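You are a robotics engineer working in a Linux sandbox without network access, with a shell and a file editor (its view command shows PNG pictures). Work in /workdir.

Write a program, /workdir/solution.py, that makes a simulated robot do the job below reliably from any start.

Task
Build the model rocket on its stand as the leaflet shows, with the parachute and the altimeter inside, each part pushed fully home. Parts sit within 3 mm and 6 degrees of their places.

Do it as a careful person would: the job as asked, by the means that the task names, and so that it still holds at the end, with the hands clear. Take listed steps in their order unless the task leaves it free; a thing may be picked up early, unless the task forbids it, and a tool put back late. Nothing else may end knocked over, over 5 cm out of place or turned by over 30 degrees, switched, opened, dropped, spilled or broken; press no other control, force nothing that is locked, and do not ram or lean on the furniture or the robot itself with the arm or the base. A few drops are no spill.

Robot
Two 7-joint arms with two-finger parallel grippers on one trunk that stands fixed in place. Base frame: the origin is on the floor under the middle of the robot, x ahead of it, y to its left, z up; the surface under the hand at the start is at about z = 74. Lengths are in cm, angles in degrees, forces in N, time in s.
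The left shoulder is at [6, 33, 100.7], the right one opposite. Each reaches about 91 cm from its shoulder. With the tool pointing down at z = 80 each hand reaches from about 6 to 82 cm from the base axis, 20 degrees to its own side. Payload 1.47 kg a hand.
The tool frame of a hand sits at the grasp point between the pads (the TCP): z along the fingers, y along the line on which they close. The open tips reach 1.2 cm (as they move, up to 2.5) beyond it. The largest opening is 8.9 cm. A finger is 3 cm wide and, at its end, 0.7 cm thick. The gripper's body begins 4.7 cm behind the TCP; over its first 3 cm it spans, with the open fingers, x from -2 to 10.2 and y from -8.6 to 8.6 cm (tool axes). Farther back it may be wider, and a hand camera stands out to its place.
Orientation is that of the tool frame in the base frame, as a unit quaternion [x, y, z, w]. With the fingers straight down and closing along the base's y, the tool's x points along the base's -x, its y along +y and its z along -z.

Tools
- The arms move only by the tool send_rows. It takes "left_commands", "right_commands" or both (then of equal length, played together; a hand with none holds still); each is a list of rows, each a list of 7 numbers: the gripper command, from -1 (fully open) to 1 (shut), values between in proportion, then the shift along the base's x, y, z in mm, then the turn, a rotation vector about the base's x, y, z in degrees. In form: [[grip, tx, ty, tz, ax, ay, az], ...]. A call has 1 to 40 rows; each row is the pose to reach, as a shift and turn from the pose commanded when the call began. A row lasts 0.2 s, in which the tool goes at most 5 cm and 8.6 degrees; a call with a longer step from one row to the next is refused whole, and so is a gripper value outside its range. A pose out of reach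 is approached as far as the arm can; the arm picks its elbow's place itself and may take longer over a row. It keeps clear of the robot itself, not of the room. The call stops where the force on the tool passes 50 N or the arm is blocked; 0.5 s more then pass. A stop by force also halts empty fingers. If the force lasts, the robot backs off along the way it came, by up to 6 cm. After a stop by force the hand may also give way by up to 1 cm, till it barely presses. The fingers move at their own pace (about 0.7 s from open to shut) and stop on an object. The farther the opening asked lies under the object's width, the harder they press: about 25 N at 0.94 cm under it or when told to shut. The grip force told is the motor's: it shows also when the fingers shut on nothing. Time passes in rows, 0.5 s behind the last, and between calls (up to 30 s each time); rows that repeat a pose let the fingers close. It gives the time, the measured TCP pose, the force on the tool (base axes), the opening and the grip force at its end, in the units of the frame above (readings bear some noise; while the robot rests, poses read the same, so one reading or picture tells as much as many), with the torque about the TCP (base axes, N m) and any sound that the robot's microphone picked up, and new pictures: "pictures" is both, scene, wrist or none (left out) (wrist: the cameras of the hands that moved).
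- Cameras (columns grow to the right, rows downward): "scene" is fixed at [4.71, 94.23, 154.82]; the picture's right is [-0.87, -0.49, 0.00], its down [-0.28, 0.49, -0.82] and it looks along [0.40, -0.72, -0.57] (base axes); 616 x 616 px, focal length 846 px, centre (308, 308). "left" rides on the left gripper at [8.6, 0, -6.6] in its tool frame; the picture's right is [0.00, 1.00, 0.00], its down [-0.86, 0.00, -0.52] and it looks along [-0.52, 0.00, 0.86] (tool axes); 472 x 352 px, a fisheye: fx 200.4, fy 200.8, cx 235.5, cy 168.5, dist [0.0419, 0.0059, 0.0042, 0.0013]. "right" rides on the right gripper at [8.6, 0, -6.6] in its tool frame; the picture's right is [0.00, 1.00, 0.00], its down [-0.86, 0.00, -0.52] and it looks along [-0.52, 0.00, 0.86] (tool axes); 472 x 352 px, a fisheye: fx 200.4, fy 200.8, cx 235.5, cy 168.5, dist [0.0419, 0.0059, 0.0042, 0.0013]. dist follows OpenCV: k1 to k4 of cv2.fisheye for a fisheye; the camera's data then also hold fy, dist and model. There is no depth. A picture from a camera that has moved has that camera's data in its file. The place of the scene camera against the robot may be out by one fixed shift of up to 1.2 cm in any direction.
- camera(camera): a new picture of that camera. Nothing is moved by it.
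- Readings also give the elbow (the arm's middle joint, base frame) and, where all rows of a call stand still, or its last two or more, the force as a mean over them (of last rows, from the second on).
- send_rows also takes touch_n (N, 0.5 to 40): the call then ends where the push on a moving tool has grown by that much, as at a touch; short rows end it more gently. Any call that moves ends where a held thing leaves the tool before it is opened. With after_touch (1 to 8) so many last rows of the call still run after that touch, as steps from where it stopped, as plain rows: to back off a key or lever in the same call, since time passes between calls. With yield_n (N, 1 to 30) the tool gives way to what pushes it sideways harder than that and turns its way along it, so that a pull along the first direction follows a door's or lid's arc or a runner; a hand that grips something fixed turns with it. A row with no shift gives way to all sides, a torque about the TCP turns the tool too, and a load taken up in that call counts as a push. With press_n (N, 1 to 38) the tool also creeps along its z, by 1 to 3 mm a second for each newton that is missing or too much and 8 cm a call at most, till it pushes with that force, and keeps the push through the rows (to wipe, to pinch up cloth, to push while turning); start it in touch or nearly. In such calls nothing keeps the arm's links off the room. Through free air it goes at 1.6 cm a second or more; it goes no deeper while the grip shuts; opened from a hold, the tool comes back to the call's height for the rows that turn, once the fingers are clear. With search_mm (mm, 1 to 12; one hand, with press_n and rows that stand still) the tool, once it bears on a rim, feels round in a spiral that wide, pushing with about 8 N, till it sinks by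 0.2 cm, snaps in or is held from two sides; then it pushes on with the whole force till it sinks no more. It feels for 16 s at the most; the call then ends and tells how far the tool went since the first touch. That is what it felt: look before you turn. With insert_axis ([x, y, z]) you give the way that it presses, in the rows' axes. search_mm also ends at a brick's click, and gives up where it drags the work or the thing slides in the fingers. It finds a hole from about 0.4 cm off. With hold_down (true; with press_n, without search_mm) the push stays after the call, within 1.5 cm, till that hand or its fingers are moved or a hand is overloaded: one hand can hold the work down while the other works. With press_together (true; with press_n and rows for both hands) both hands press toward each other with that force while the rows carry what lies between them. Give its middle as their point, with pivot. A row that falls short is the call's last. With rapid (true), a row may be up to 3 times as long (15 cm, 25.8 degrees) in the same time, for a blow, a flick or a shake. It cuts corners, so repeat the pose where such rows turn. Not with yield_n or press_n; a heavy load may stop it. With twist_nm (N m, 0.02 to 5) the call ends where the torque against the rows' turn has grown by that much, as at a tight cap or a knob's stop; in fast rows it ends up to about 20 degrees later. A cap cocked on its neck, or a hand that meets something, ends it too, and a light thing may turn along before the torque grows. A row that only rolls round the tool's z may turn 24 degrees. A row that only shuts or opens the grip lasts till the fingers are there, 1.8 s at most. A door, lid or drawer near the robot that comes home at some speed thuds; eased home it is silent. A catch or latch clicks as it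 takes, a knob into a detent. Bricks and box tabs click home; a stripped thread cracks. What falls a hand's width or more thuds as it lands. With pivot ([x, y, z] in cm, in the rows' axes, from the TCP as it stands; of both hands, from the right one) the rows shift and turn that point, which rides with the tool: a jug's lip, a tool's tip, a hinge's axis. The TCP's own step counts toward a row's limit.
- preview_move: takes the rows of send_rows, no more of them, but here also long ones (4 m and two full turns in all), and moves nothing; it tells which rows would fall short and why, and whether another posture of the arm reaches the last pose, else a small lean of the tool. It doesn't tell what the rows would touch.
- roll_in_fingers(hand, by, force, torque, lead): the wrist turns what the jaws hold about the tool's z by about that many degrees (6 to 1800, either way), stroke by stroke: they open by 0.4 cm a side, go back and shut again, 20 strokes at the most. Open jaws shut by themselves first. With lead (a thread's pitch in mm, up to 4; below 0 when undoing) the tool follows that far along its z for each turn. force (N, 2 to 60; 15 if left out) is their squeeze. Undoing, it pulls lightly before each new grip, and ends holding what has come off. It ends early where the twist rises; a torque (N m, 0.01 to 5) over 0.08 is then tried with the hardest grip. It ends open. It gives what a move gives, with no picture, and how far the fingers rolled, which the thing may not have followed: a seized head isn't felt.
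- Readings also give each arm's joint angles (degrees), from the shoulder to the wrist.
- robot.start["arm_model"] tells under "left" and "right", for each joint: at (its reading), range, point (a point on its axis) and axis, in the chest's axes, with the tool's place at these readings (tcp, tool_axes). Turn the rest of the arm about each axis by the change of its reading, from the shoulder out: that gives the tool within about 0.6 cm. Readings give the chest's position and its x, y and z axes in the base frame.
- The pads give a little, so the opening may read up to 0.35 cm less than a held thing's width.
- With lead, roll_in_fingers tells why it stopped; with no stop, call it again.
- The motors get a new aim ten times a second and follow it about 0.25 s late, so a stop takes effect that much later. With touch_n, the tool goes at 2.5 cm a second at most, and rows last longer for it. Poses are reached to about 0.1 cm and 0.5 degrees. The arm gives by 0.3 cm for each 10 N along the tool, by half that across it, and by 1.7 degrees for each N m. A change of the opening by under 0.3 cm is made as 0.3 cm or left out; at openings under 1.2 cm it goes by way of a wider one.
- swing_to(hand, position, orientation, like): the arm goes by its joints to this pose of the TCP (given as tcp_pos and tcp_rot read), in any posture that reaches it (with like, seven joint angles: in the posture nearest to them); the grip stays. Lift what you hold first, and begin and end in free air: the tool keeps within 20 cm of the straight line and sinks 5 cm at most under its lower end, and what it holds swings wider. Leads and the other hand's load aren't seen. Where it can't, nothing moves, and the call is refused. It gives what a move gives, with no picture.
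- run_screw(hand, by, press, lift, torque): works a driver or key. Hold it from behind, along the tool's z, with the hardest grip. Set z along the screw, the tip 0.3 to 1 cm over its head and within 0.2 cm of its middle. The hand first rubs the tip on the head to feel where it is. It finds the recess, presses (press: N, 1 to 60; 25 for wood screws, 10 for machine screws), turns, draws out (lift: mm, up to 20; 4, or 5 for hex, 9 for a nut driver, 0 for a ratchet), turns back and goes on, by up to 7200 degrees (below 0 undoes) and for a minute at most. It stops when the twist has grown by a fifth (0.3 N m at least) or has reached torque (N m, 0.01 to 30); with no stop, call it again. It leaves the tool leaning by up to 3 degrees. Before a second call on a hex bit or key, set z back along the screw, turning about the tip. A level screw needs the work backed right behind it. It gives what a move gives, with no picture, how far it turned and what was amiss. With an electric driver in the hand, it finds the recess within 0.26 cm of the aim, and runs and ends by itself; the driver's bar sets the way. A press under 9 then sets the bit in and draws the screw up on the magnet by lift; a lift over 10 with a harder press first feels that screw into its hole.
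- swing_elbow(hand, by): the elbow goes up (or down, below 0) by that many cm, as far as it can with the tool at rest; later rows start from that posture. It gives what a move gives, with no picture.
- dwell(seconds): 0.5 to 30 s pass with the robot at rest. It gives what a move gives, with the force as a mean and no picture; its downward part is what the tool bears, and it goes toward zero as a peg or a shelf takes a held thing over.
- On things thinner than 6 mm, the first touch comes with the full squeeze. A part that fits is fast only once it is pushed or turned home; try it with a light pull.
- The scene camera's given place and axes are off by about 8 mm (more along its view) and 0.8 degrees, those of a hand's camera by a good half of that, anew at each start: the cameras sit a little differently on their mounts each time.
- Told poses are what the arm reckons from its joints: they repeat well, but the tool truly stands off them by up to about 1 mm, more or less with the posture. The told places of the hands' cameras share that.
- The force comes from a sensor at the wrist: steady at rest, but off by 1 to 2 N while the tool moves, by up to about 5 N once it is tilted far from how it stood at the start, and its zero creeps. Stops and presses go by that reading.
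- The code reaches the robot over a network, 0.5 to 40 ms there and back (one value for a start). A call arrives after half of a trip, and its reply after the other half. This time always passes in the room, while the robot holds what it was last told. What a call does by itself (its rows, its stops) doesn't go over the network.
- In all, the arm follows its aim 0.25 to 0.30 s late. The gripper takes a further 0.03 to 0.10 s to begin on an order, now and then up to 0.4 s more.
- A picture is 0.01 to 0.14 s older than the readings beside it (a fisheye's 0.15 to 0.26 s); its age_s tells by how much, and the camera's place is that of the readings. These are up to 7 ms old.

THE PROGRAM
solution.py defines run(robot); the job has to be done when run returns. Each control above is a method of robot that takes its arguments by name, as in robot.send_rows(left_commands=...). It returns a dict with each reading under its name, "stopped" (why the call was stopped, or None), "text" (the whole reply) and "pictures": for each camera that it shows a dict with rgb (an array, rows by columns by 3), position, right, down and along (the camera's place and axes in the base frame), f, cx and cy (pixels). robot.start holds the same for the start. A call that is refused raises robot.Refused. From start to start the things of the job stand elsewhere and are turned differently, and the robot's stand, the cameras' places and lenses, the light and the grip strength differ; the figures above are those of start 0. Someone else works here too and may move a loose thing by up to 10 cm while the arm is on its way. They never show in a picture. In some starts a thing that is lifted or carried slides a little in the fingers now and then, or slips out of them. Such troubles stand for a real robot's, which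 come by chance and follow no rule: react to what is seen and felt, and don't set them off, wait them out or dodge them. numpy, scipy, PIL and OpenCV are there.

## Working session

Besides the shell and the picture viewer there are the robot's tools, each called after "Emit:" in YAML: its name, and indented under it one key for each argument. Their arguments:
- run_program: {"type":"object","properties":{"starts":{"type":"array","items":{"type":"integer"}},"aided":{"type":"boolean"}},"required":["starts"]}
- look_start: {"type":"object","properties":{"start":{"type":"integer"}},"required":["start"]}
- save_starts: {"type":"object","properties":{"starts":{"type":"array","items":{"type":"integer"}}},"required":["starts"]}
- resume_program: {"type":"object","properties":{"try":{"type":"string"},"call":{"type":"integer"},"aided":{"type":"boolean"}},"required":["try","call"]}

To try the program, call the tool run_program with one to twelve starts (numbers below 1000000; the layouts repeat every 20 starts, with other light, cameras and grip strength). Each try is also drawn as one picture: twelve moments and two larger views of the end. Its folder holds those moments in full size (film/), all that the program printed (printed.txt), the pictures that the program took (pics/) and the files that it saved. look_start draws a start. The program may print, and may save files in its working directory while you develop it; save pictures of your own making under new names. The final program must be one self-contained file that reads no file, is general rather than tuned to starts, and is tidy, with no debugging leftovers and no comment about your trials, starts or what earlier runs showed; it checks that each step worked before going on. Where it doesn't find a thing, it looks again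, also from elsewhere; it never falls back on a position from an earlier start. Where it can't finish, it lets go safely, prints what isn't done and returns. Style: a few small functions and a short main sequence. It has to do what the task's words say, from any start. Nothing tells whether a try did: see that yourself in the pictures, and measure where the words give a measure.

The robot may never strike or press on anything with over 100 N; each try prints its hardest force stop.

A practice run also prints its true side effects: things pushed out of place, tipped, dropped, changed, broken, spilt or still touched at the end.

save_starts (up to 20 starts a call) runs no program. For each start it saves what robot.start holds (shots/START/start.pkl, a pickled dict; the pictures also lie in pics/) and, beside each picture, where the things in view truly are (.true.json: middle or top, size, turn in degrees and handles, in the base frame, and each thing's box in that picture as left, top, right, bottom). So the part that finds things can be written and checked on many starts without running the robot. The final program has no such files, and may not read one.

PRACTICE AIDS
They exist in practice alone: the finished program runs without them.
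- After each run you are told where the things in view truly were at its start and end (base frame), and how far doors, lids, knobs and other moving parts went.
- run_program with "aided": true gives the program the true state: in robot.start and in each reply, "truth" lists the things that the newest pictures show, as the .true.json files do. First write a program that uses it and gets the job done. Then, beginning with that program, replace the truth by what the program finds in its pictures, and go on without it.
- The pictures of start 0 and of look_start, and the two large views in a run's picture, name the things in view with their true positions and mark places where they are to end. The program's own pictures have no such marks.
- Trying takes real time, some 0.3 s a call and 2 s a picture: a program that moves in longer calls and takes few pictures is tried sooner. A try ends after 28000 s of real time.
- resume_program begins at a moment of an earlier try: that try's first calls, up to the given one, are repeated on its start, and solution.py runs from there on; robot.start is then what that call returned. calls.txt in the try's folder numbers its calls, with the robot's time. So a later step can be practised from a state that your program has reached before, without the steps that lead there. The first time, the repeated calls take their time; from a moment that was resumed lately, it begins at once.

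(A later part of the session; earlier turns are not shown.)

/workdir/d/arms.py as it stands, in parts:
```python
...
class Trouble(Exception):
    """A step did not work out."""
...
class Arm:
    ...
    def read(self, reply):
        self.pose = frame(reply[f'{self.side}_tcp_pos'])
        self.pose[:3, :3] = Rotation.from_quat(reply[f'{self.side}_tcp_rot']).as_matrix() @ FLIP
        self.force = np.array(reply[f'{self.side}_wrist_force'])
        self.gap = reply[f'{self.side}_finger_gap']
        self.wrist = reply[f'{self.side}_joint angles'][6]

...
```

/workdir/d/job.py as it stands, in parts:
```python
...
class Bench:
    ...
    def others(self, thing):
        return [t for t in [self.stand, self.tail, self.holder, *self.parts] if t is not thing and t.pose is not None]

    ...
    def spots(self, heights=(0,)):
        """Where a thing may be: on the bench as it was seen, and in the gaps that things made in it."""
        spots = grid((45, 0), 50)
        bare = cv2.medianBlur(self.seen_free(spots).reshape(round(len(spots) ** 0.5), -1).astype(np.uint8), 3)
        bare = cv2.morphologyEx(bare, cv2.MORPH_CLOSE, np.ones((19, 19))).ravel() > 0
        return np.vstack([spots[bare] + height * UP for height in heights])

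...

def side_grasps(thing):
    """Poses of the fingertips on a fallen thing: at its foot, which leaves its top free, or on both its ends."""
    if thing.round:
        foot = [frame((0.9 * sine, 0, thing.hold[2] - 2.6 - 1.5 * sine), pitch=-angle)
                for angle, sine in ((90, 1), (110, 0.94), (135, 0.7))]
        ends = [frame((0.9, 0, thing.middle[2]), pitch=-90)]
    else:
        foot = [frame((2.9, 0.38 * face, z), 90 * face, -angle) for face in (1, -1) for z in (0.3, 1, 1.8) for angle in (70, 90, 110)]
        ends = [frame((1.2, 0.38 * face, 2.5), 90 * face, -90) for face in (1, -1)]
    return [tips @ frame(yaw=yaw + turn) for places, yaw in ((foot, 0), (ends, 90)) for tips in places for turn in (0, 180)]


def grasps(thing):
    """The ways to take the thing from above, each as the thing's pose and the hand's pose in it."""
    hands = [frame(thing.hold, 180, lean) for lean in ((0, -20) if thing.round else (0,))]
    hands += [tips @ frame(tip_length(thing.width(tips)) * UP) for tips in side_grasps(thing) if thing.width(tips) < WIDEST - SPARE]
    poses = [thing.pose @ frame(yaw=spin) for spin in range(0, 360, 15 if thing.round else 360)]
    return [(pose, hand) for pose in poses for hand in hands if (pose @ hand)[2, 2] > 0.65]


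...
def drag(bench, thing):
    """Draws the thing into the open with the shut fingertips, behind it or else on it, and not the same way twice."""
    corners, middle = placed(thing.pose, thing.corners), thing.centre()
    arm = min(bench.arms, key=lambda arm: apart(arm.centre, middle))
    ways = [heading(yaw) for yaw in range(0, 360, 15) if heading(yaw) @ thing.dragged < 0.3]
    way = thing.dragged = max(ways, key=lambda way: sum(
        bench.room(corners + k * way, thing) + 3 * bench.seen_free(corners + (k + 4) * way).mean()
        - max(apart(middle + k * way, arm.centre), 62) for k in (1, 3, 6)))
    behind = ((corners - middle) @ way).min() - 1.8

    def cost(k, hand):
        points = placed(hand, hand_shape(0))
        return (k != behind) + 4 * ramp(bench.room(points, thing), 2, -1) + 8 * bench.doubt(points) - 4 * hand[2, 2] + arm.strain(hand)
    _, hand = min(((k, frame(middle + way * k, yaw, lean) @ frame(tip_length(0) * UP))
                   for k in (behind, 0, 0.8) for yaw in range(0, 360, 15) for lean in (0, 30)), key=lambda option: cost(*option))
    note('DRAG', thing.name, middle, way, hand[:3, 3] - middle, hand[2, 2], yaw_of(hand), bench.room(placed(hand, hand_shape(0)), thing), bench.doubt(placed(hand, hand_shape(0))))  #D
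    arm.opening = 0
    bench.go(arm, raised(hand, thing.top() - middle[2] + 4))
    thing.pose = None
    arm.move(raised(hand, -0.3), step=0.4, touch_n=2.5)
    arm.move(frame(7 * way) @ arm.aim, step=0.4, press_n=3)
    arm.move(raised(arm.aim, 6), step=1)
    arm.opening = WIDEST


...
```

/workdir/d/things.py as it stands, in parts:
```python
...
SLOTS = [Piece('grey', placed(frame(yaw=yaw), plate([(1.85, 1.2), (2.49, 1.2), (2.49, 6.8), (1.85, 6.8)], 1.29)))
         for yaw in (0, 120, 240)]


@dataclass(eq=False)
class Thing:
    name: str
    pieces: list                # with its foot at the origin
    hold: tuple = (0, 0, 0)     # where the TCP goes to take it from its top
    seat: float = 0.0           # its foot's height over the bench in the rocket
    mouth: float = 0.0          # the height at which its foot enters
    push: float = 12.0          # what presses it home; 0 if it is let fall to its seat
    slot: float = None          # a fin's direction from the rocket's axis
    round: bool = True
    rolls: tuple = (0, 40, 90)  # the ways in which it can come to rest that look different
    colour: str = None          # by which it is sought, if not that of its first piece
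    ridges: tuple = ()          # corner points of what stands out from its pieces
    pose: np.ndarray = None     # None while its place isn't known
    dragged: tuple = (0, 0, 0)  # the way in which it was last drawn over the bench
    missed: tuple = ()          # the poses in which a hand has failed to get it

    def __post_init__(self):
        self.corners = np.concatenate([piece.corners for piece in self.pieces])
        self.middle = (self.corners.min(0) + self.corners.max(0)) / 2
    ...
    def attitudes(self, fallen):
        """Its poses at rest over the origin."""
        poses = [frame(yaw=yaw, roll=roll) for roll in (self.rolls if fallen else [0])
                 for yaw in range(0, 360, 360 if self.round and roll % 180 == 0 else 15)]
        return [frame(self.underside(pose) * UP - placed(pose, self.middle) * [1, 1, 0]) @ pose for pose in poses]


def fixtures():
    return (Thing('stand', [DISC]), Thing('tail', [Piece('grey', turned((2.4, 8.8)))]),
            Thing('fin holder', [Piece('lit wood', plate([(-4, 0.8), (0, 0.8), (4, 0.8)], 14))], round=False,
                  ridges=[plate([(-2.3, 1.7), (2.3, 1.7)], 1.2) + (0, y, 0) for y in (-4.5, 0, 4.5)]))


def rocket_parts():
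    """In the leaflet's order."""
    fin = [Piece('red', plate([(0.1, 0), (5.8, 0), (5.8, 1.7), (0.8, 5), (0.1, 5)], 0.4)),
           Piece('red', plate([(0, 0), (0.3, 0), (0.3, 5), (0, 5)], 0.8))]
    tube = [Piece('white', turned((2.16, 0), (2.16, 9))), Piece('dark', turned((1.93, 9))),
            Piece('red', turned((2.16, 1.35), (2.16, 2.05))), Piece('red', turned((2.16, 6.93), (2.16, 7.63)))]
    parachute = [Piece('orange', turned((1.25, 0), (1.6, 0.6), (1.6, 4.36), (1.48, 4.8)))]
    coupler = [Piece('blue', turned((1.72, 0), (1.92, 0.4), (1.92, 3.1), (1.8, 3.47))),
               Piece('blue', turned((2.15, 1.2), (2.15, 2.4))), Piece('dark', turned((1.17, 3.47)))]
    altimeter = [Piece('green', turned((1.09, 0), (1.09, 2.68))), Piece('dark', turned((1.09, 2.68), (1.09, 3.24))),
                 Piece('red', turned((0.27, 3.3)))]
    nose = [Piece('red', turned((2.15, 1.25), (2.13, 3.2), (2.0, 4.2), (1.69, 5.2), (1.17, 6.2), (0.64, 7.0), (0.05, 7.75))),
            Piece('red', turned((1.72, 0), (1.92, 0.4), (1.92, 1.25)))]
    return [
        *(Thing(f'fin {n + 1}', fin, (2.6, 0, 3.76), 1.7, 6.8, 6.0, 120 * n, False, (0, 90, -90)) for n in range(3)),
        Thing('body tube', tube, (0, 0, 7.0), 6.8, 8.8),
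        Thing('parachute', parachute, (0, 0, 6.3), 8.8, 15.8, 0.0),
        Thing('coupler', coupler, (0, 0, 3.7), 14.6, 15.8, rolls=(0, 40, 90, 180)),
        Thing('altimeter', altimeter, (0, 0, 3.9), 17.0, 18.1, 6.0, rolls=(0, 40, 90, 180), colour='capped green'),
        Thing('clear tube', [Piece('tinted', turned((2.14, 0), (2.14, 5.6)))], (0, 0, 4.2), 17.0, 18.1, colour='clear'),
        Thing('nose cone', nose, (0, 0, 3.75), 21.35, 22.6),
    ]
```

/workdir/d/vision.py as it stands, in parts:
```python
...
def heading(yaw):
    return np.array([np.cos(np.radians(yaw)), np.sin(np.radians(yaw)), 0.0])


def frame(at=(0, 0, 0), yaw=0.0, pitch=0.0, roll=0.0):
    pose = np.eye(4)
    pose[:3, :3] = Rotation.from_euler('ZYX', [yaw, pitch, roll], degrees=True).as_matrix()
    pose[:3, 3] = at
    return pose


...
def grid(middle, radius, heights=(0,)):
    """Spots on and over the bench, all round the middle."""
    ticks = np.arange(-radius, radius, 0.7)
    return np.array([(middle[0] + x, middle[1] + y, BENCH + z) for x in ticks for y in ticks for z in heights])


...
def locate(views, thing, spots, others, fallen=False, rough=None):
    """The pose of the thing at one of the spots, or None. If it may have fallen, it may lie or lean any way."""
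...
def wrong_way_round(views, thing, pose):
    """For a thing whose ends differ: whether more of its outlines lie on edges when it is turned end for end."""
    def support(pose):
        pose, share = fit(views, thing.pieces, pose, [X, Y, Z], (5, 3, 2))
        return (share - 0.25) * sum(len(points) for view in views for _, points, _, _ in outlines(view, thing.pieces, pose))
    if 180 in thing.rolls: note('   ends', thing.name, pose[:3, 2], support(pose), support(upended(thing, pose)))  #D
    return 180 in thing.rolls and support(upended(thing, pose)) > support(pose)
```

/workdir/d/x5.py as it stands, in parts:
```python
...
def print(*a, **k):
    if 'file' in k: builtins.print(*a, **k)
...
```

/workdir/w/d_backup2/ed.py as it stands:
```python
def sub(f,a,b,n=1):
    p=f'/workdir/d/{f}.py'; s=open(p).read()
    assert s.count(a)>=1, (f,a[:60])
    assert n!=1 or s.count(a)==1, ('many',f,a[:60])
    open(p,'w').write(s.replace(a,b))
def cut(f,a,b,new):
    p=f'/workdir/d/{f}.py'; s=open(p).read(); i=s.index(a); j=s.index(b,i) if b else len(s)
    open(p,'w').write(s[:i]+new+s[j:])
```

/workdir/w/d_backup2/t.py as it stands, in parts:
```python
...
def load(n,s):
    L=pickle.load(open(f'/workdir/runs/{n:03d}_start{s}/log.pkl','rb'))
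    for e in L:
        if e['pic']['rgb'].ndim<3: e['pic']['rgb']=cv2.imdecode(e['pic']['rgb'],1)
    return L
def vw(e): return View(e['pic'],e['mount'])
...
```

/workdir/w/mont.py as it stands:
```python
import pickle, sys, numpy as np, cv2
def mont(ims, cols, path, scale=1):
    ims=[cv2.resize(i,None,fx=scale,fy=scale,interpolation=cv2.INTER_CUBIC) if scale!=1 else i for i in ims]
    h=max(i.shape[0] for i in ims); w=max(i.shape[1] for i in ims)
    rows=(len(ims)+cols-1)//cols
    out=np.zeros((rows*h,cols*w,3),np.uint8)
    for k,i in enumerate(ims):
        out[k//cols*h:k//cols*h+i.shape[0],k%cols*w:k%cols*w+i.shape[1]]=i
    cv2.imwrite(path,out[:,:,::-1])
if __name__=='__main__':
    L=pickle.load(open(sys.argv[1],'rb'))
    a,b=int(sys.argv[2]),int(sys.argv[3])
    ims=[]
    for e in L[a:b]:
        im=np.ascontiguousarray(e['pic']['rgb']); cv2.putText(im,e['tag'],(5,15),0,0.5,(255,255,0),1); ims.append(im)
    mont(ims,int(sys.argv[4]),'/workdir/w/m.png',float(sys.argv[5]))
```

```bash
cd /workdir && ls; ls tries 2>/dev/null | tail -12; cat d/mk8.py d/x8.py d/x5.py d/v.py d/build.py d/t.py; python3 d/s.py 43 61 | head -80
```

```text
d
pics
runs
shots
solution.py
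start0
w
# usage: mk8.py RUN START CALL  -> d/x8.py : the program's state at that call, for resume_program
import sys,pickle,re,numpy as np
n,s,call=map(int,sys.argv[1:4]); d=f'/workdir/runs/{n:03d}_start{s}/'
L=pickle.load(open(d+'log.pkl','rb')); e=[e for e in L if e['call']<=call][-1]
M={x['side']:x['mount'].tolist() for x in L}
A={}
for l in open(d+'out.txt'):
    if 'calibrated' in l:
        m=re.search(r'calibrated (\w+) .*\] \[(.*)\] (\S+)',l); A[m[1]]=([float(v) for v in m[2].split()],float(m[3]))
P={k:v.round(4).tolist() for k,v in e['poses'].items()}
open('/workdir/d/x8.py','w').write(f'''
import builtins
def print(*a, **k):
    if 'file' in k: builtins.print(*a, **k)
_init = Bench.__init__
def __init(self, robot):
    _init(self, robot)
    for arm in self.arms:
        arm.mount[:] = {M}[arm.side]; arm.axis = frame(*{A}[arm.side])
    for t in [self.stand, self.tail, self.holder, *self.parts]:
        t.pose = {P}.get(t.name); t.pose = None if t.pose is None else np.array(t.pose)
    self.todo[:] = [t for t in self.parts if t.name in {e['todo']}]
Bench.__init__ = __init
''')
print(e['todo'],list(P))

import builtins
def print(*a, **k):
    if 'file' in k: builtins.print(*a, **k)
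_init = Bench.__init__
def __init(self, robot):
    _init(self, robot)
    for arm in self.arms:
        arm.mount[:] = {'left': [0.2951745236442693, 0.06402789471522849, -0.528682723674236, -0.35722252519968967, -0.0726897300440958, 0.024565247009341415], 'right': [0.34362456415715836, -0.01139878153306487, -0.4670696733943499, -0.2647711450895454, 0.10898552958349218, 0.7296209186155569]}[arm.side]; arm.axis = frame(*{'right': ([43.04, -15.93, 74.0], -0.12), 'left': ([42.82, -16.08, 74.0], -0.1)}[arm.side])
    for t in [self.stand, self.tail, self.holder, *self.parts]:
        t.pose = {'stand': [[1.0, 0.0017, 0.0, 42.82], [-0.0017, 1.0, 0.0, -16.0766], [0.0, 0.0, 1.0, 74.0], [0.0, 0.0, 0.0, 1.0]], 'tail': [[1.0, 0.0017, 0.0, 42.82], [-0.0017, 1.0, 0.0, -16.0766], [0.0, 0.0, 1.0, 74.0], [0.0, 0.0, 0.0, 1.0]], 'fin holder': [[-0.9839, -0.1788, 0.0, 33.8446], [0.1788, -0.9839, 0.0, 0.8976], [0.0, 0.0, 1.0, 74.0], [0.0, 0.0, 0.0, 1.0]], 'fin 1': [[0.9839, 0.1788, 0.0, 30.3182], [-0.1788, 0.9839, 0.0, -3.0429], [0.0, 0.0, 1.0, 74.8], [0.0, 0.0, 0.0, 1.0]], 'fin 2': [[0.9839, 0.1788, 0.0, 31.1304], [-0.1788, 0.9839, 0.0, 1.3783], [0.0, 0.0, 1.0, 74.8], [0.0, 0.0, 0.0, 1.0]], 'fin 3': [[0.9839, 0.1788, 0.0, 31.9399], [-0.1788, 0.9839, 0.0, 5.8205], [0.0, 0.0, 1.0, 74.8], [0.0, 0.0, 0.0, 1.0]], 'body tube': [[1.0, 0.0, 0.0, 43.0404], [0.0, 1.0, 0.0, -15.9294], [0.0, 0.0, 1.0, 80.8], [0.0, 0.0, 0.0, 1.0]], 'parachute': [[1.0, 0.0, 0.0, 43.0404], [0.0, 1.0, 0.0, -15.9294], [0.0, 0.0, 1.0, 82.8], [0.0, 0.0, 0.0, 1.0]], 'altimeter': [[1.0, 0.0004, 0.0, 46.7977], [-0.0004, 1.0, 0.0, -37.2047], [0.0, 0.0, 1.0, 74.0], [0.0, 0.0, 0.0, 1.0]], 'clear tube': [[0.9807, 0.1956, 0.0, 51.2071], [-0.1956, 0.9807, 0.0, -25.5895], [0.0, 0.0, 1.0, 74.0], [0.0, 0.0, 0.0, 1.0]], 'nose cone': [[0.4603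, -0.8878, 0.0, 56.4512], [0.8878, 0.4603, 0.0, -4.05], [0.0, 0.0, 1.0, 74.0], [0.0, 0.0, 0.0, 1.0]]}.get(t.name); t.pose = None if t.pose is None else np.array(t.pose)
    self.todo[:] = [t for t in self.parts if t.name in ['coupler', 'altimeter', 'clear tube', 'nose cone']]
Bench.__init__ = __init
# drops parts somewhere on their way
import random
LIMIT = 30
DROP = dict(done=Counter(), count=0, at=None, rng=None)
def hook(spy, name, k):
    b = SPY['bench']
    if DROP['rng'] is None: DROP['rng'] = random.Random(int(spy.start['pictures']['left']['rgb'].sum()) + SEED)
    rng = DROP['rng']
    if b.todo and b.todo[0].name == STOP: b.todo.clear(); raise Trouble('enough')
    if name == 'send_rows':
        side = 'left' if 'left_commands' in k else 'right'; arm = b.arms[side == 'right']; rows = k[side + '_commands']
        if arm.load and DROP['done'][arm.load.name] < TIMES and arm.load.name in WHICH and b.todo[0] is arm.load and by_top(arm.hold) and arm.pose[2, 3] < 100 and not b.other_arm(arm).load:
            if DROP['at'] is None: DROP['at'], DROP['count'] = rng.randint(*SPAN), 0
            j = DROP['at'] - DROP['count']
            if 'touch_n' in k: j = 0
            if j < len(rows):
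                DROP['done'][arm.load.name] += 1; DROP['at'] = None
                g = 1 - 2 * (arm.gap + 1.2) / WIDEST
                new = [list(r) for r in rows[:j + 2]]
                for r in new[max(j - 2, 0):]: r[0] = g
                r = spy.robot.send_rows(**{side + '_commands': new})
                r = spy.robot.send_rows(**{side + '_commands': [[1, 0, 0, 0, 0, 0, 0]] * 2})
                note('DROP', arm.load.name, r[side + '_tcp_pos'])
                return {**r, 'stopped': 'the held thing left the tool'}
            DROP['count'] += len(rows)
    return getattr(spy.robot, name)(**k)
import builtins
def print(*a, **k):
    if 'file' in k: builtins.print(*a, **k)
SEED, TIMES, SPAN, STOP = 3, 1, (7, 18), 'body tube'
WHICH = ['fin 1', 'fin 2', 'fin 3']
# usage: v.py [crop|full] scale cols run:idx,idx ...
import sys,pickle,glob,cv2,numpy as np
sys.path.insert(0,'/workdir/w')
from mont import mont
mode,scale,cols=sys.argv[1],float(sys.argv[2]),int(sys.argv[3]); ims=[]
for a in sys.argv[4:]:
    r,idx=a.split(':'); n,s=r.split('_'); L=pickle.load(open(f'/workdir/runs/{int(n):03d}_start{s}/log.pkl','rb'))
    for i in idx.split(','):
        for k in (range(int(i.split('-')[0]),int(i.split('-')[1])+1) if '-' in i[1:] else [int(i)]):
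            if k>=len(L): continue
            e=L[k]; im=e['pic']['rgb']; im=cv2.imdecode(im,1) if im.ndim<3 else im
            if mode=='crop': im=im[100:320,126:346]
            im=cv2.resize(np.ascontiguousarray(im),None,fx=scale,fy=scale,interpolation=cv2.INTER_CUBIC); cv2.putText(im,r+' '+e['tag'],(5,15),0,0.5,(255,255,0),1); ims.append(im)
mont(ims,cols,'/workdir/w/m.png')
import sys,re
dev=len(sys.argv)<2 or sys.argv[1]!='final'
s=''.join(open(f'/workdir/d/{f}.py').read() for f in ['vision','things','arms','job']+(['spy'] if dev else []))
if dev and len(sys.argv)>1 and sys.argv[1]!='dev': s+='\n'+open(sys.argv[1]).read()
if not dev: s=''.join(l for l in s.splitlines(True) if not l.rstrip().endswith('#D'))
import types; m=sys.modules['sol']=types.ModuleType('sol'); exec(compile(s,'solution.py','exec'),m.__dict__); m.rocket_parts(); m.fixtures()
open('/workdir/solution.py','w').write(s); print(len(s.splitlines()),'lines')
import sys,pickle,glob,time
sys.path.insert(0,'/workdir/w')
import os
for _f in ('vision','things','arms','job'):
    if os.path.exists(f'/workdir/d/{_f}.py'): exec(compile(open(f'/workdir/d/{_f}.py').read(),_f+'.py','exec'))
from mont import mont
np.set_printoptions(precision=2,suppress=True,linewidth=200)
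NAMES={'body tube':'white body tube','parachute':'packed parachute','coupler':'blue coupler','altimeter':'rocket altimeter','clear tube':'clear payload tube','nose cone':'red nose cone','stand':'rocket tail','fin holder':'fin holder'}
def draw(view,pieces,pose,half=60,scale=4,reach=2):
    c=view.project(placed(pose,np.concatenate([p.corners for p in pieces]))); c=(c.min(0)+c.max(0))/2
    M=np.array([[scale,0,scale*(half-c[0])],[0,scale,scale*(half-c[1])]],float)
    im=cv2.warpAffine(view.picture['rgb'],M,(int(2*half*scale),)*2,flags=cv2.INTER_CUBIC)
    pts,pix,n,ok=edges(view,pieces,pose,reach)
    for q,e,o in zip(view.project(placed(pose,pts)),pix,ok):
        cv2.circle(im,tuple(np.round(M@[*q,1]).astype(int)),1,(0,255,0) if o and np.linalg.norm(q-e)<1 else (255,0,255),-1)
    return im
def note(*a): print(*[('%.2f' % x if isinstance(x, (float, np.floating)) else x) for x in a])
def load(n,s):
    L=pickle.load(open(f'/workdir/runs/{n:03d}_start{s}/log.pkl','rb'))
    for e in L:
        if e['pic']['rgb'].ndim<3: e['pic']['rgb']=cv2.imdecode(e['pic']['rgb'],1)
    return L
def vw(e): return View(e['pic'],e['mount'])
def hp(e):
    P=frame(e['pos']); P[:3,:3]=Rotation.from_quat(e['quat']).as_matrix()@FLIP; return P
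== 043_start61
 115  26  fin 1 1 left | DROP fin 1 [41.35, 10.41, 90.14]
 116  26  fin 1 1 left | TROUBLE the fin 1 slipped out of the fingers
 176  42  fin 1 1 left | seek fin 1 NONE
 242  58  fin 1 1 left | TROUBLE the fin 1 was not found
 300  74  fin 1 1 left | seek fin 1 err [-0.39 -0.33 -0.4 ] true [42.0, 13.4, 76.9] tilt 0/90
 306  75  fin 1 1 left | confirm fin 1 0.60 [-0.87 0.08 0. ] err [ 0.38 0.07 -0.4 ] true [42.0, 13.4, 76.9] tilt 0/90
 315  76  fin 1 1 left | in hand fin 1 0.24 [ 0. -0.11 -0. ] gap 0.41 TRUE [ 0.4 -0.01 0.43] tilt 90
 320  76  fin 1 1 left | TILT 0.35
 324  76  fin 1 1 left | touch [0.86 0. 0. ]
 383  77  fin 1 1 left | in hand fin 1 0.15 [0. 0. 0.] gap 0.41 TRUE [-0.48 0.07 0.4 ] tilt 90
 388  77  fin 1 1 left | TILT 0.48
 443  77  fin 1 1 left | TROUBLE the fin 1 does not go in
 479  84  fin 1 1 left | confirm fin 1 0.63 [-0.81 -0.17 0. ] err [-0.25 0.26 -0.4 ] true [41.5, -13.0, 76.9] tilt 0/90
 487  85  fin 1 1 left | in hand fin 1 0.26 [-0. -0.09 0. ] gap 0.41 TRUE [ 0.38 -0.02 0.43] tilt 90
 492  85  fin 1 1 left | TILT 0.14
 496  85  fin 1 1 left | touch [ 0.86 -0. 0. ]
 552  86  fin 1 1 left | in hand fin 1 0.17 [ 0. -0.04 0. ] gap 0.41 TRUE [-0.48 0.06 0.44] tilt 90
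 557  86  fin 1 1 left | TILT 0.33
 616  86  fin 1 1 left | TROUBLE the fin 1 does not go in
 652  93  fin 1 1 left | confirm fin 1 0.59 [-0.8 -0.1 0. ] err [-0.13 0.26 -0.39] true [41.5, -12.9, 76.9] tilt 0/90
 660  94  fin 1 1 left | in hand fin 1 0.25 [ 0. -0.12 0. ] gap 0.41 TRUE [0.26 0.02 0.33] tilt 90
 665  94  fin 1 1 left | TILT -0.28
 669  94  fin 1 1 left | touch [ 0.78 -0. 0. ]
 731  95  fin 1 1 left | in hand fin 1 0.17 [0. 0.02 0. ] gap 0.41 TRUE [-0.45 0.12 0.39] tilt 91
 736  95  fin 1 1 left | TILT -0.39
 795  95  fin 1 1 left | TROUBLE the fin 1 does not go in
 831 102  fin 1 1 left | confirm fin 1 0.67 [-0.82 -0.05 0. ] err [-0.16 0.32 -0.39] true [41.5, -12.9, 76.9] tilt 0/90
 839 103  fin 1 1 left | in hand fin 1 0.24 [-0. 0.04 0. ] gap 0.41 TRUE [0.4 0.01 0.39] tilt 90
 844 103  fin 1 1 left | TILT 0.21
 848 103  fin 1 1 left | touch [0.83 0. 0. ]
 900 104  fin 1 1 left | in hand fin 1 0.26 [ 0. -0.02 -0. ] gap 0.41 TRUE [-0.52 -0.07 0.33] tilt 90
 905 104  fin 1 1 left | TILT 0.00
 962 104  fin 1 1 left | TROUBLE the fin 1 does not go in
 999 111  fin 1  right | confirm fin 1 0.67 [-0.68 -0.06 0. ] err [-0.07 0.25 -0.4 ] true [41.9, -12.6, 76.9] tilt 0/90
1007 112  fin 1  right | in hand fin 1 0.25 [0. 0.03 0. ] gap 0.41 TRUE [ 0.2 -0.01 0.39] tilt 90
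1012 112  fin 1  right | TILT 0.28
1016 112  fin 1  right | touch [ 0.86 -0. 0. ]
1072 113  fin 1  right | in hand fin 1 0.21 [-0. -0.03 0. ] gap 0.41 TRUE [-0.62 -0.03 0.36] tilt 90
1077 113  fin 1  right | TILT 0.14
1123 113  fin 1  right | TROUBLE the fin 1 does not go in
1160 120  fin 1  right | confirm fin 1 0.66 [-0.97 -0.04 -0. ] err [-0.15 0.3 -0.4 ] true [44.4, -18.7, 76.9] tilt 0/90
1168 121  fin 1  right | in hand fin 1 0.27 [ 0. -0.01 0. ] gap 0.41 TRUE [0.25 0.01 0.36] tilt 90
1173 121  fin 1  right | TILT -0.28
1177 121  fin 1  right | touch [ 0.97 -0. 0. ]
1230 122  fin 1  right | in hand fin 1 0.24 [0. 0.02 0. ] gap 0.41 TRUE [-0.65 0. 0.36] tilt 90
1235 122  fin 1  right | TILT -0.24
1288 122  fin 1  right | TROUBLE the fin 1 does not go in
1296 122  fin 1  right | END ['fin 1', 'fin 2', 'fin 3', 'body tube', 'parachute', 'coupler', 'altimeter', 'clear tube', 'nose cone']/workdir/d/s.py:12: DeprecationWarning: 'count' is passed as positional argument
  if w.startswith('seek') and ('holder' not in w or 'NONE' in w): show=True; w=re.sub(r'\[.*?\] ','',w,1)
```

```bash
cd /workdir && python3 d/v.py crop 2 4 43_61:70-77 && sed -n 108,135p runs/043_start61/calls.txt | cut -c1-160; cat d/t32.py
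```

```text
108 190.2 s send_rows
109 191.6 s send_rows
110 191.6 s camera
111 193.1 s send_rows
112 195.9 s send_rows
113 197.5 s send_rows
114 199.3 s send_rows
115 200.8 s send_rows
116 202.6 s send_rows
117 203.8 s send_rows
118 205.3 s send_rows
119 207.3 s send_rows
120 209.3 s send_rows
121 210.6 s send_rows
122 210.7 s camera
123 212.1 s send_rows
124 213.4 s send_rows
125 213.4 s camera
126 215.1 s send_rows
127 218.5 s swing_to
128 220.3 s send_rows
129 221.6 s send_rows
130 221.7 s camera
131 224.3 s send_rows
132 226.4 s send_rows
133 226.4 s camera
134 229.1 s send_rows
135 231.7 s send_rows
import glob,re,numpy as np,collections
H=collections.Counter(); rows=[]
for f in sorted(glob.glob('/workdir/runs/02[3-9]*/out.txt')+glob.glob('/workdir/runs/0[34]*/out.txt')):
    cur=None
    for l in open(f):
        m=re.search(r'in hand fin (\d) (\S+) .*?(TRUE.*)?$',l)
        if m: cur=dict(f=f.split('/')[3],fin=m[1],share=m[2],true=m[3],taps=[],z=[],res='-',touch=[]); rows.append(cur); continue
        if cur is None: continue
        m=re.search(r'touch \[(.*?)\]',l)
        if m: cur['touch'].append(max(map(float,m[1].split()),key=abs))
        m=re.search(r' z (\S+) \[.*?\] \[(.*)\]',l)
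        if m and cur['res']=='-':
            z,F=float(m[1]),[float(v) for v in m[2].split()]
            if F[2]>0.9: cur['taps'].append(round(80.8-z,2))
        if 'entered fin' in l: cur['res']='in'
        if 'home' in l: cur['res']+=' home '+l.split('home')[1].split()[0]; cur=None
        elif 'TROUBLE' in l: cur=None
print(len(rows))
for r in rows:
    if len(r['taps'])>1 or any(t>.15 for t in r['taps']) or not r['res'].startswith('in'): print(r['f'],r['fin'],r['share'],r['true'],r['touch'],r['taps'],r['res'])
```

View /workdir/w/m.png

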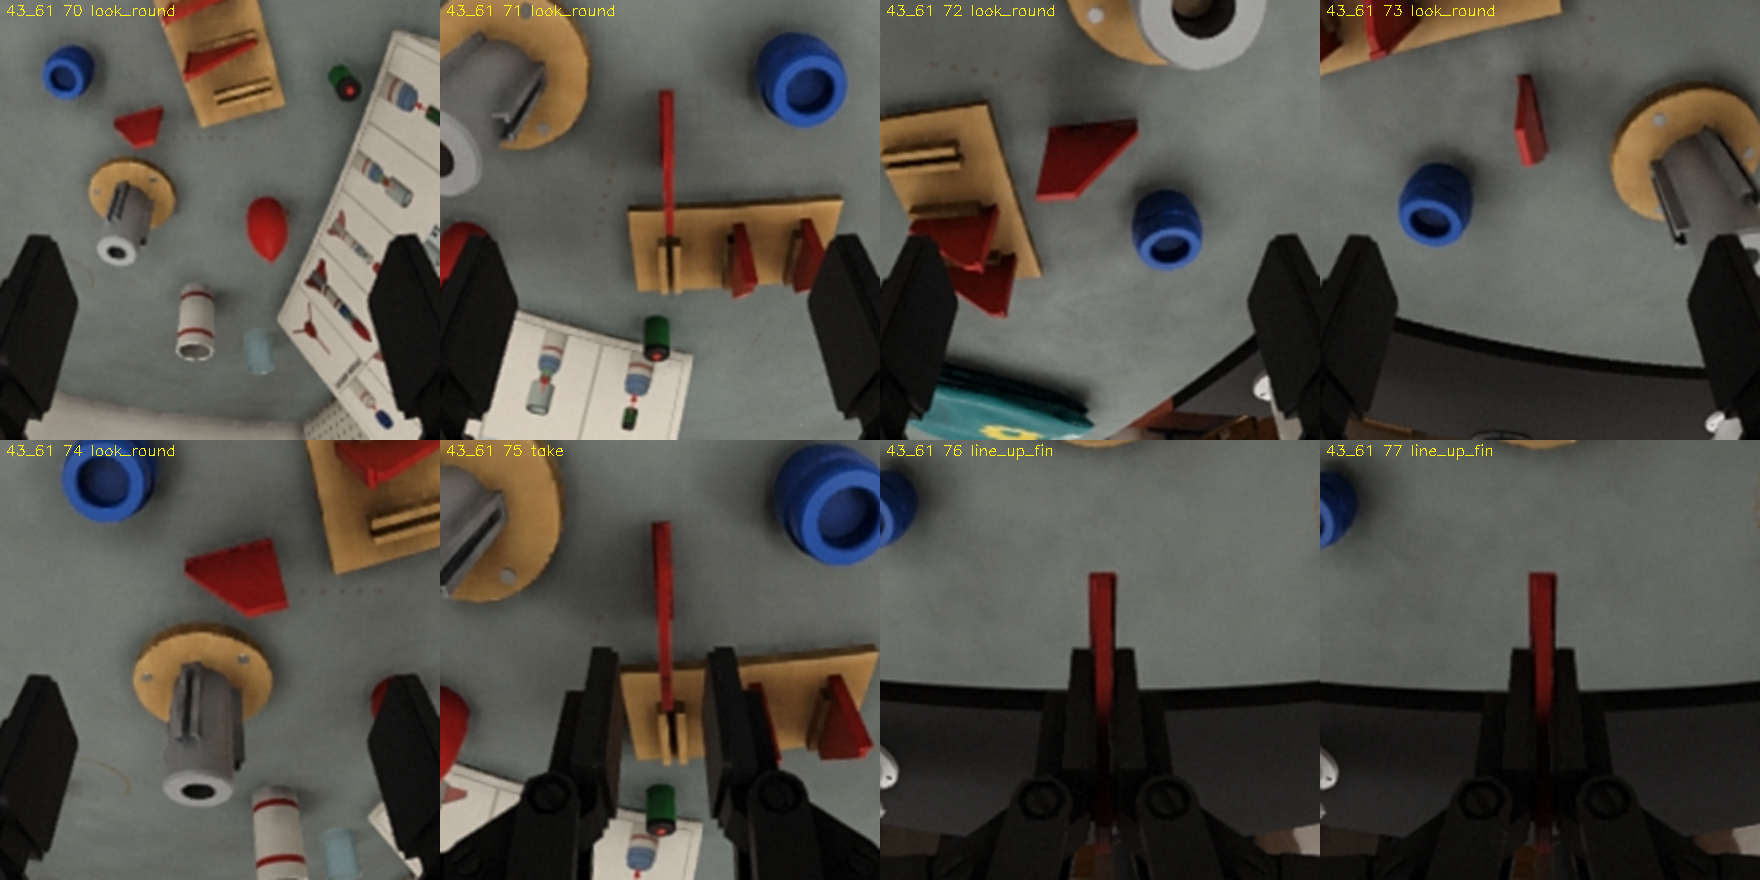

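```bash
cd /workdir && cp -r d w/d_backup3 && cat > /tmp/e1.py <<'E'
import sys; sys.path.insert(0,'/workdir/d')
from ed import *
T='/workdir/d/things.py'; V='/workdir/d/vision.py'
E
cat d/ed.py
python3 - <<'E'
p='/workdir/d/things.py'; s=open(p).read()
def rep(a,b):
    global s
    assert s.count(a)==1,(a,s.count(a)); s=s.replace(a,b)
rep("""         for yaw in (0, 120, 240)]

""","""         for yaw in (0, 120, 240)]
UPRIGHT, LEANING, LYING, UPSIDE_DOWN = (0, 0), (0, 40), (0, 90), (0, 180)       # pitch and roll

""")
rep("""    rolls: tuple = (0, 40, 90)  # the ways in which it can come to rest that look different
""","""    tilts: tuple = (LEANING, LYING)     # the other ways than upright in which it can come to rest and look different
""")
rep("""        poses = [frame(yaw=yaw, roll=roll) for roll in (self.rolls if fallen else [0])
""","""        poses = [frame((0, 0, 0), yaw, pitch, roll) for pitch, roll in [UPRIGHT, *self.tilts * fallen]
""")
rep("120 * n, False, (0, 90, -90)) for n in range(3)),","120 * n, False, (LYING, (0, -90), (-90, 0))) for n in range(3)),")
rep("14.6, 15.8, rolls=(0, 40, 90, 180)),","14.6, 15.8, tilts=(LEANING, LYING, UPSIDE_DOWN)),")
rep("6.0, rolls=(0, 40, 90, 180), colour","6.0, tilts=(LEANING, LYING, UPSIDE_DOWN), colour")
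open(p,'w').write(s)
p='/workdir/d/vision.py'; s=open(p).read()
s=s.replace("180 in thing.rolls","UPSIDE_DOWN in thing.tilts")
open(p,'w').write(s)
E
grep -n "rolls" d/vision.py d/things.py d/job.py d/arms.py d/spy.py
cat > d/t33.py <<'E'
exec(open('/workdir/d/t.py').read())
L=load(43,61)
print([ (i,e['tag']) for i,e in enumerate(L)][26:76])
class B(Bench):
    def __init__(s):
        s.stand,s.tail,s.holder=fixtures(); s.parts=rocket_parts(); s.todo=list(s.parts); s.views=[vw(e) for e in L[:20]]
b=B()
for t in [b.stand,b.tail,b.holder,*b.parts]: t.pose=L[72]['poses'].get(t.name)
fin=b.parts[0]; fin.pose=None
t0=time.time()
for a in (26,):
    r=locate([vw(e) for e in L[a:a+6]],fin,b.spots((0,2)),b.others(fin),True); print(r, time.time()-t0)
r=locate([vw(e) for e in L[71:75]],fin,grid((42,13),4,(0,2)),b.others(fin),True,r); print(r, time.time()-t0)
E
python3 d/t33.py
```

```text
def sub(f,a,b,n=1):
    p=f'/workdir/d/{f}.py'; s=open(p).read()
    assert s.count(a)>=1, (f,a[:60])
    assert n!=1 or s.count(a)==1, ('many',f,a[:60])
    open(p,'w').write(s.replace(a,b))
def cut(f,a,b,new):
    p=f'/workdir/d/{f}.py'; s=open(p).read(); i=s.index(a); j=s.index(b,i) if b else len(s)
    open(p,'w').write(s[:i]+new+s[j:])
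[(26, '26 take'), (27, '27 seated'), (28, '28 seated'), (29, '29 survey'), (30, '30 survey'), (31, '31 survey'), (32, '32 survey'), (33, '33 survey'), (34, '34 survey'), (35, '35 look_round'), (36, '36 look_round'), (37, '37 look_round'), (38, '38 look_round'), (39, '39 look_round'), (40, '40 look_round'), (41, '41 look_round'), (42, '42 look_round'), (43, '43 survey'), (44, '44 survey'), (45, '45 survey'), (46, '46 survey'), (47, '47 survey'), (48, '48 survey'), (49, '49 look_round'), (50, '50 look_round'), (51, '51 look_round'), (52, '52 look_round'), (53, '53 survey'), (54, '54 survey'), (55, '55 survey'), (56, '56 survey'), (57, '57 survey'), (58, '58 survey'), (59, '59 seated'), (60, '60 seated'), (61, '61 survey'), (62, '62 survey'), (63, '63 survey'), (64, '64 survey'), (65, '65 survey'), (66, '66 survey'), (67, '67 look_round'), (68, '68 look_round'), (69, '69 look_round'), (70, '70 look_round'), (71, '71 look_round'), (72, '72 look_round'), (73, '73 look_round'), (74, '74 look_round'), (75, '75 take')]
      guess fin 1 [41.68 12.86 76.5 ] [0. 0. 1.] vote 0.69 share 0.40 0.40 False
      guess fin 1 [42.   13.22 76.9 ] [-0.86 -0.51  0.  ] vote 0.67 share 0.70 0.71 False
      guess fin 1 [43.3  14.12 76.22] [ 0.7   0.49 -0.53] vote 0.58 share 0.40 0.48 True
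      guess fin 1 [41.55 15.68 76.5 ] [0. 0. 1.] vote 0.56 share 0.21 0.20 False
      guess fin 1 [43.21 14.19 75.33] [0.45 0.4  0.8 ] vote 0.56 share 0.33 0.39 True
      guess fin 1 [42.05 15.04 75.11] [-0.79 -0.17 -0.58] vote 0.54 share 0.24 0.28 False
      guess fin 1 [40.84 15.46 74.4 ] [0.87 0.5  0.  ] vote 0.50 share 0.29 0.31 False
      guess fin 1 [43.48 11.3  74.4 ] [0.82 0.58 0.  ] vote 0.48 share 0.17 0.20 False
      guess fin 1 [41.95 16.21 76.59] [-0.02  0.07  1.  ] vote 0.48 share 0.18 0.21 False
      guess fin 1 [41.68 12.86 76.5 ] [0. 0. 1.] vote 0.46 share 0.40 0.40 False
[[ 0.   -0.51 -0.86 44.14]
 [ 0.    0.86 -0.51 14.51]
 [ 1.    0.    0.   74.  ]
 [ 0.    0.    0.    1.  ]] 10.20611310005188
      guess fin 1 [41.61 13.07 76.5 ] [0. 0. 1.] vote 0.84 share 0.41 0.44 False
      guess fin 1 [42.02 13.26 76.9 ] [0.86 0.52 0.  ] vote 0.77 share 0.46 0.45 False
      guess fin 1 [42.   13.25 76.9 ] [-0.86 -0.52  0.  ] vote 0.75 share 0.90 0.92 False
      guess fin 1 [42.52 13.61 76.14] [0.01 0.02 1.  ] vote 0.66 share 0.29 0.34 False
      guess fin 1 [41.6  13.07 76.5 ] [0. 0. 1.] vote 0.54 share 0.41 0.48 False
      guess fin 1 [43.33 11.12 74.4 ] [-0.86 -0.51  0.  ] vote 0.53 share 0.30 0.33 False
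      guess fin 1 [40.82 15.38 73.23] [-0.86 -0.51 -0.02] vote 0.53 share 0.26 0.31 True
      guess fin 1 [45.04 13.03 76.47] [-0.15 -0.17  0.98] vote 0.51 share 0.09 0.11 False
      guess fin 1 [43.32 11.1  74.4 ] [0.86 0.51 0.  ] vote 0.50 share 0.23 0.23 False
      guess fin 1 [41.25 12.2  74.4 ] [0.01 1.   0.  ] vote 0.49 share 0.16 0.17 False
      guess fin 1 [42.   13.25 76.9 ] [-0.86 -0.52  0.  ] vote 0.40 share 0.90 0.92 False
[[ 0.   -0.52 -0.86 44.14]
 [ 0.    0.86 -0.52 14.55]
 [ 1.    0.    0.   74.  ]
 [ 0.    0.    0.    1.  ]] 16.158145904541016
```

```bash
cd /workdir && python3 d/mk8.py 43 61 127 && cat >> d/x8.py <<'E'
_install = install
def install(bench, thing):
    if thing.name == 'fin 2': bench.todo.clear(); raise Trouble('enough')
    _install(bench, thing)
E
python3 d/build.py d/x8.py; grep -o "'fin 1': [^']*" d/x8.py | head -2
```

```text
['fin 1', 'fin 2', 'fin 3', 'body tube', 'parachute', 'coupler', 'altimeter', 'clear tube', 'nose cone'] ['stand', 'tail', 'fin holder', 'fin 1', 'fin 2', 'fin 3', 'body tube', 'parachute', 'coupler', 'altimeter', 'clear tube', 'nose cone']
1232 lines
'fin 1': [[1.0, 0.0014, 0.0, 44.8157], [-0.0014, 1.0, 0.0, 3.905], [0.0, 0.0, 1.0, 75.7], [0.0, 0.0, 0.0, 1.0]], 
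```

Emit:
resume_program:
  try: "043_start61"
  call: 127
  aided: true

```text
start 61: the program ran to its end; ended at 1036 s after 392 calls; force stops 0; side effects: none; picture: runs/044_start61/film.png
truly, at the start (base frame, cm): rocket fin middle [45.3, 26.0, 77.3], turned 32.0 degrees; rocket fin middle [47.7, 22.2, 77.3], turned 32.0 degrees; rocket fin middle [50.0, 18.4, 77.3], turned 32.0 degrees; white body tube middle [53.4, -11.0, 78.5], turned 125.0 degrees; packed parachute middle [31.2, -14.7, 76.4], turned 115.0 degrees; blue coupler middle [43.2, -6.1, 75.7], turned 55.0 degrees; rocket altimeter middle [58.7, 22.2, 75.7], turned 157.0 degrees; clear payload tube middle [64.8, -19.7, 76.8], turned -107.0 degrees; red nose cone middle [57.1, 5.5, 77.8], turned -6.0 degrees; fin holder middle [47.6, 22.1, 74.9], turned -58.0 degrees; rocket tail middle [43.1, 4.0, 79.0], turned -90.0 degrees; folded teal t-shirt middle [38.8, 54.8, 77.1], turned -89.0 degrees; folded teal t-shirt middle [39.1, 55.2, 75.0], turned -91.0 degrees; rocket leaflet middle [73.3, 7.9, 87.3], turned -84.0 degrees
truly, at the end (base frame, cm): rocket fin middle [45.3, 25.9, 77.3], turned 32.0 degrees; rocket fin middle [47.7, 22.1, 77.3], turned 32.0 degrees; rocket fin middle [41.3, 13.1, 76.9], turned 30.0 degrees; white body tube middle [53.4, -11.0, 78.5], turned 125.0 degrees; packed parachute middle [31.2, -14.7, 76.4], turned 115.0 degrees; blue coupler middle [35.4, 17.1, 75.8], turned 61.0 degrees; rocket altimeter middle [58.7, 22.2, 75.7], turned 157.0 degrees; clear payload tube middle [64.8, -19.7, 76.8], turned -107.0 degrees; red nose cone middle [57.1, 5.5, 77.8], turned -6.0 degrees
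```

```bash
cd /workdir && grep -v "guess\|stock" runs/044_start61/out.txt | cut -c1-200 | head -70; tail -3 runs/044_start61/printed.txt
```

```text
  36   9   276 seek fin holder [47.64 21.96 74.8 ] err [-0.   -0.13 -0.1 ] true [47.6, 22.1, 74.9] tilt 0/0
  36   9   276 fins [0.58 0.51 0.   0.   0.24 0.19]
  50  13   310 seek fin 1 [42.13 13.26 76.9 ] err [-0.01 -0.15  0.  ] true [42.0, 13.4, 76.9] tilt 90/90
  52  13   324 DRAG fin 1 [41.99 13.25 76.9 ] [-0.87 -0.5   0.  ] [3.73 2.15 2.43] 1.00 120.00 1.54 0.00
  57  13   342    short left [39.65 11.9  85.03] 120.04 [ -0.36   0.02 -10.59   0.03   0.06   0.06]
  57  13   342 TROUBLE there was no room to take the fin 1
  64  15   350 seated fin 1 0.00 [0. 0. 0.] err [11.62 -6.1   1.3 ] true [36.1, 10.0, 76.9] tilt 0/90 [0.0]
 102  25   412 seek fin holder [47.63 21.95 74.8 ] err [-0.   -0.14 -0.1 ] true [47.6, 22.1, 74.9] tilt 0/0
 102  25   412 fins [0.54 0.5  0.   0.   0.25 0.18]
 116  29   448 seek fin 1 [36.25  9.88 76.9 ] err [ 0.   -0.14  0.  ] true [36.1, 10.0, 76.9] tilt 90/90
 118  29   461 DRAG fin 1 [36.1   9.86 76.9 ] [0.87 0.5  0.  ] [-3.72 -2.15  2.43] 1.00 -150.00 2.09 0.00
 123  29   478    short left [38.45 11.21 79.02] -149.95 [ -0.45  -0.19 -22.27  -0.04   0.13   0.08]
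 124  29   481 TROUBLE there was no room to take the fin 1
 131  31   488 seated fin 1 0.00 [0. 0. 0.] err [ 5.82 -9.4   1.3 ] true [41.9, 13.3, 76.9] tilt 0/90 [0.0]
 169  41   551 seek fin holder [47.64 21.94 74.8 ] err [-0.01 -0.16 -0.1 ] true [47.6, 22.1, 74.9] tilt 0/0
 169  41   551 fins [0.6  0.55 0.   0.   0.27 0.21]
 183  45   587 seek fin 1 [41.97 13.21 76.9 ] err [-0.05 -0.1   0.  ] true [41.9, 13.3, 76.9] tilt 90/90
 185  45   600 DRAG fin 1 [41.85 13.2  76.9 ] [-0.87 -0.5   0.  ] [3.73 2.15 2.43] 1.00 120.00 1.67 0.00
 190  45   618    short left [39.52 11.85 85.05] 119.90 [ -0.47  -0.28 -10.29   0.03  -0.09  -0.15]
 190  45   618 TROUBLE there was no room to take the fin 1
 197  47   626 seated fin 1 0.00 [0. 0. 0.] err [11.72 -6.1   1.3 ] true [36.0, 10.0, 76.9] tilt 0/90 [0.0]
 235  57   689 seek fin holder [47.64 21.95 74.8 ] err [-0.   -0.15 -0.1 ] true [47.6, 22.1, 74.9] tilt 0/0
 235  57   689 fins [0.56 0.51 0.   0.   0.3  0.16]
 249  61   723 seek fin 1 [36.08  9.83 76.9 ] err [-0.07 -0.2   0.  ] true [36.0, 10.0, 76.9] tilt 90/90
 251  61   736 DRAG fin 1 [35.93  9.8  76.9 ] [0.87 0.5  0.  ] [-3.73 -2.15  2.43] 1.00 -150.00 2.14 0.00
 256  61   754    short left [38.26 11.16 79.04] -149.99 [  0.37   0.16 -23.41  -0.01   0.02   0.01]
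 257  61   756 TROUBLE there was no room to take the fin 1
 264  63   763 seated fin 1 0.00 [0. 0. 0.] err [ 6.02 -9.4   1.3 ] true [41.7, 13.3, 76.9] tilt 0/90 [0.0]
 302  73   827 seek fin holder [47.63 21.96 74.8 ] err [-0.   -0.15 -0.1 ] true [47.6, 22.1, 74.9] tilt 0/0
 302  73   827 fins [0.56 0.51 0.   0.   0.25 0.16]
 316  77   861 seek fin 1 [41.82 13.15 76.9 ] err [-0.02 -0.14  0.  ] true [41.7, 13.3, 76.9] tilt 90/90
 318  77   875 DRAG fin 1 [41.68 13.16 76.9 ] [-0.87 -0.5   0.  ] [3.72 2.15 2.43] 1.00 120.00 1.81 0.00
 323  77   892    short left [39.37 11.82 85.02] 119.90 [  0.25  -0.45 -12.77   0.12  -0.07   0.  ]
 323  77   892 TROUBLE there was no room to take the fin 1
 330  79   899 seated fin 1 0.00 [0. 0. 0.] err [12.02 -5.9   1.3 ] true [35.7, 9.8, 76.9] tilt 0/90 [0.0]
 368  89   961 seek fin holder [47.64 21.94 74.8 ] err [-0.   -0.15 -0.1 ] true [47.6, 22.1, 74.9] tilt 0/0
 368  89   961 fins [0.53 0.51 0.   0.   0.25 0.17]
 382  93   996 seek fin 1 [35.82  9.74 76.9 ] err [-0.06 -0.11  0.  ] true [35.7, 9.8, 76.9] tilt 90/90
 384  93  1010 DRAG fin 1 [35.64  9.69 76.9 ] [0.87 0.5  0.  ] [-3.73 -2.15  2.43] 1.00 -150.00 2.21 0.00
 389  93  1028    short left [37.97 11.04 79.05] -149.99 [ -0.22  -0.06 -23.63  -0.1    0.12   0.01]
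 390  93  1030 TROUBLE there was no room to take the fin 1
 392  93  1036 END ['fin 1', 'fin 2', 'fin 3', 'body tube', 'parachute', 'coupler', 'altimeter', 'clear tube', 'nose cone']
```

```bash
cd /workdir && python3 - <<'E'
import sys; sys.path.insert(0,'d')
from ed import *
cut('job','def side_grasps(thing):','def grasps(thing):','''def side_grasps(thing):
    """Poses of the fingertips on a fallen thing: at its foot or a fin's tip, which leaves its top free, or on both its ends."""
    if thing.round:
        foot = [frame((0.9 * sine, 0, thing.hold[2] - 2.6 - 1.5 * sine), pitch=-angle)
                for angle, sine in ((90, 1), (110, 0.94), (135, 0.7))]
        ends, tip = [frame((0.9, 0, thing.middle[2]), pitch=-90)], []
    else:
        foot = [frame((2.9, 0.38 * face, z), 90 * face, -angle) for face in (1, -1) for z in (0.3, 1, 1.8) for angle in (70, 90, 110)]
        ends, tip = [frame((1.2, 0.38 * face, 2.5), 90 * face, -90) for face in (1, -1)], [frame((4.6, 0, 1), 180, -90)]
    return tip + [tips @ frame(yaw=yaw + turn) for places, yaw in ((foot, 0), (ends, 90)) for tips in places for turn in (0, 180)]


''')
sub('job',"if heading(yaw) @ thing.dragged < 0.3]","if abs(heading(yaw) @ thing.dragged) < 0.6]")
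sub('job',"behind it or else on it, and not the same way twice.","behind it or else on it, and not along the same line twice.")
E
python3 d/build.py d/x8.py
```

```text
1232 lines
```

Emit:
resume_program:
  try: "043_start61"
  call: 127
  aided: true

```text
start 61: the program ran to its end; ended at 449 s after 124 calls; force stops 0; side effects: none; picture: runs/045_start61/film.png
truly, at the start (base frame, cm): rocket fin middle [45.3, 26.0, 77.3], turned 32.0 degrees; rocket fin middle [47.7, 22.2, 77.3], turned 32.0 degrees; rocket fin middle [50.0, 18.4, 77.3], turned 32.0 degrees; white body tube middle [53.4, -11.0, 78.5], turned 125.0 degrees; packed parachute middle [31.2, -14.7, 76.4], turned 115.0 degrees; blue coupler middle [43.2, -6.1, 75.7], turned 55.0 degrees; rocket altimeter middle [58.7, 22.2, 75.7], turned 157.0 degrees; clear payload tube middle [64.8, -19.7, 76.8], turned -107.0 degrees; red nose cone middle [57.1, 5.5, 77.8], turned -6.0 degrees; fin holder middle [47.6, 22.1, 74.9], turned -58.0 degrees; rocket tail middle [43.1, 4.0, 79.0], turned -90.0 degrees; folded teal t-shirt middle [38.8, 54.8, 77.1], turned -89.0 degrees; folded teal t-shirt middle [39.1, 55.2, 75.0], turned -91.0 degrees; rocket leaflet middle [73.3, 7.9, 87.3], turned -84.0 degrees
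truly, at the end (base frame, cm): rocket fin middle [45.3, 25.9, 77.3], turned 32.0 degrees; rocket fin middle [47.7, 22.1, 77.3], turned 32.0 degrees; rocket fin middle [47.6, 4.0, 78.2], turned 0.0 degrees; white body tube middle [53.4, -11.0, 78.5], turned 125.0 degrees; packed parachute middle [31.2, -14.7, 76.4], turned 115.0 degrees; blue coupler middle [35.4, 17.1, 75.8], turned 61.0 degrees; rocket altimeter middle [58.7, 22.2, 75.7], turned 157.0 degrees; clear payload tube middle [64.8, -19.7, 76.8], turned -107.0 degrees; red nose cone middle [57.1, 5.5, 77.8], turned -6.0 degrees
```

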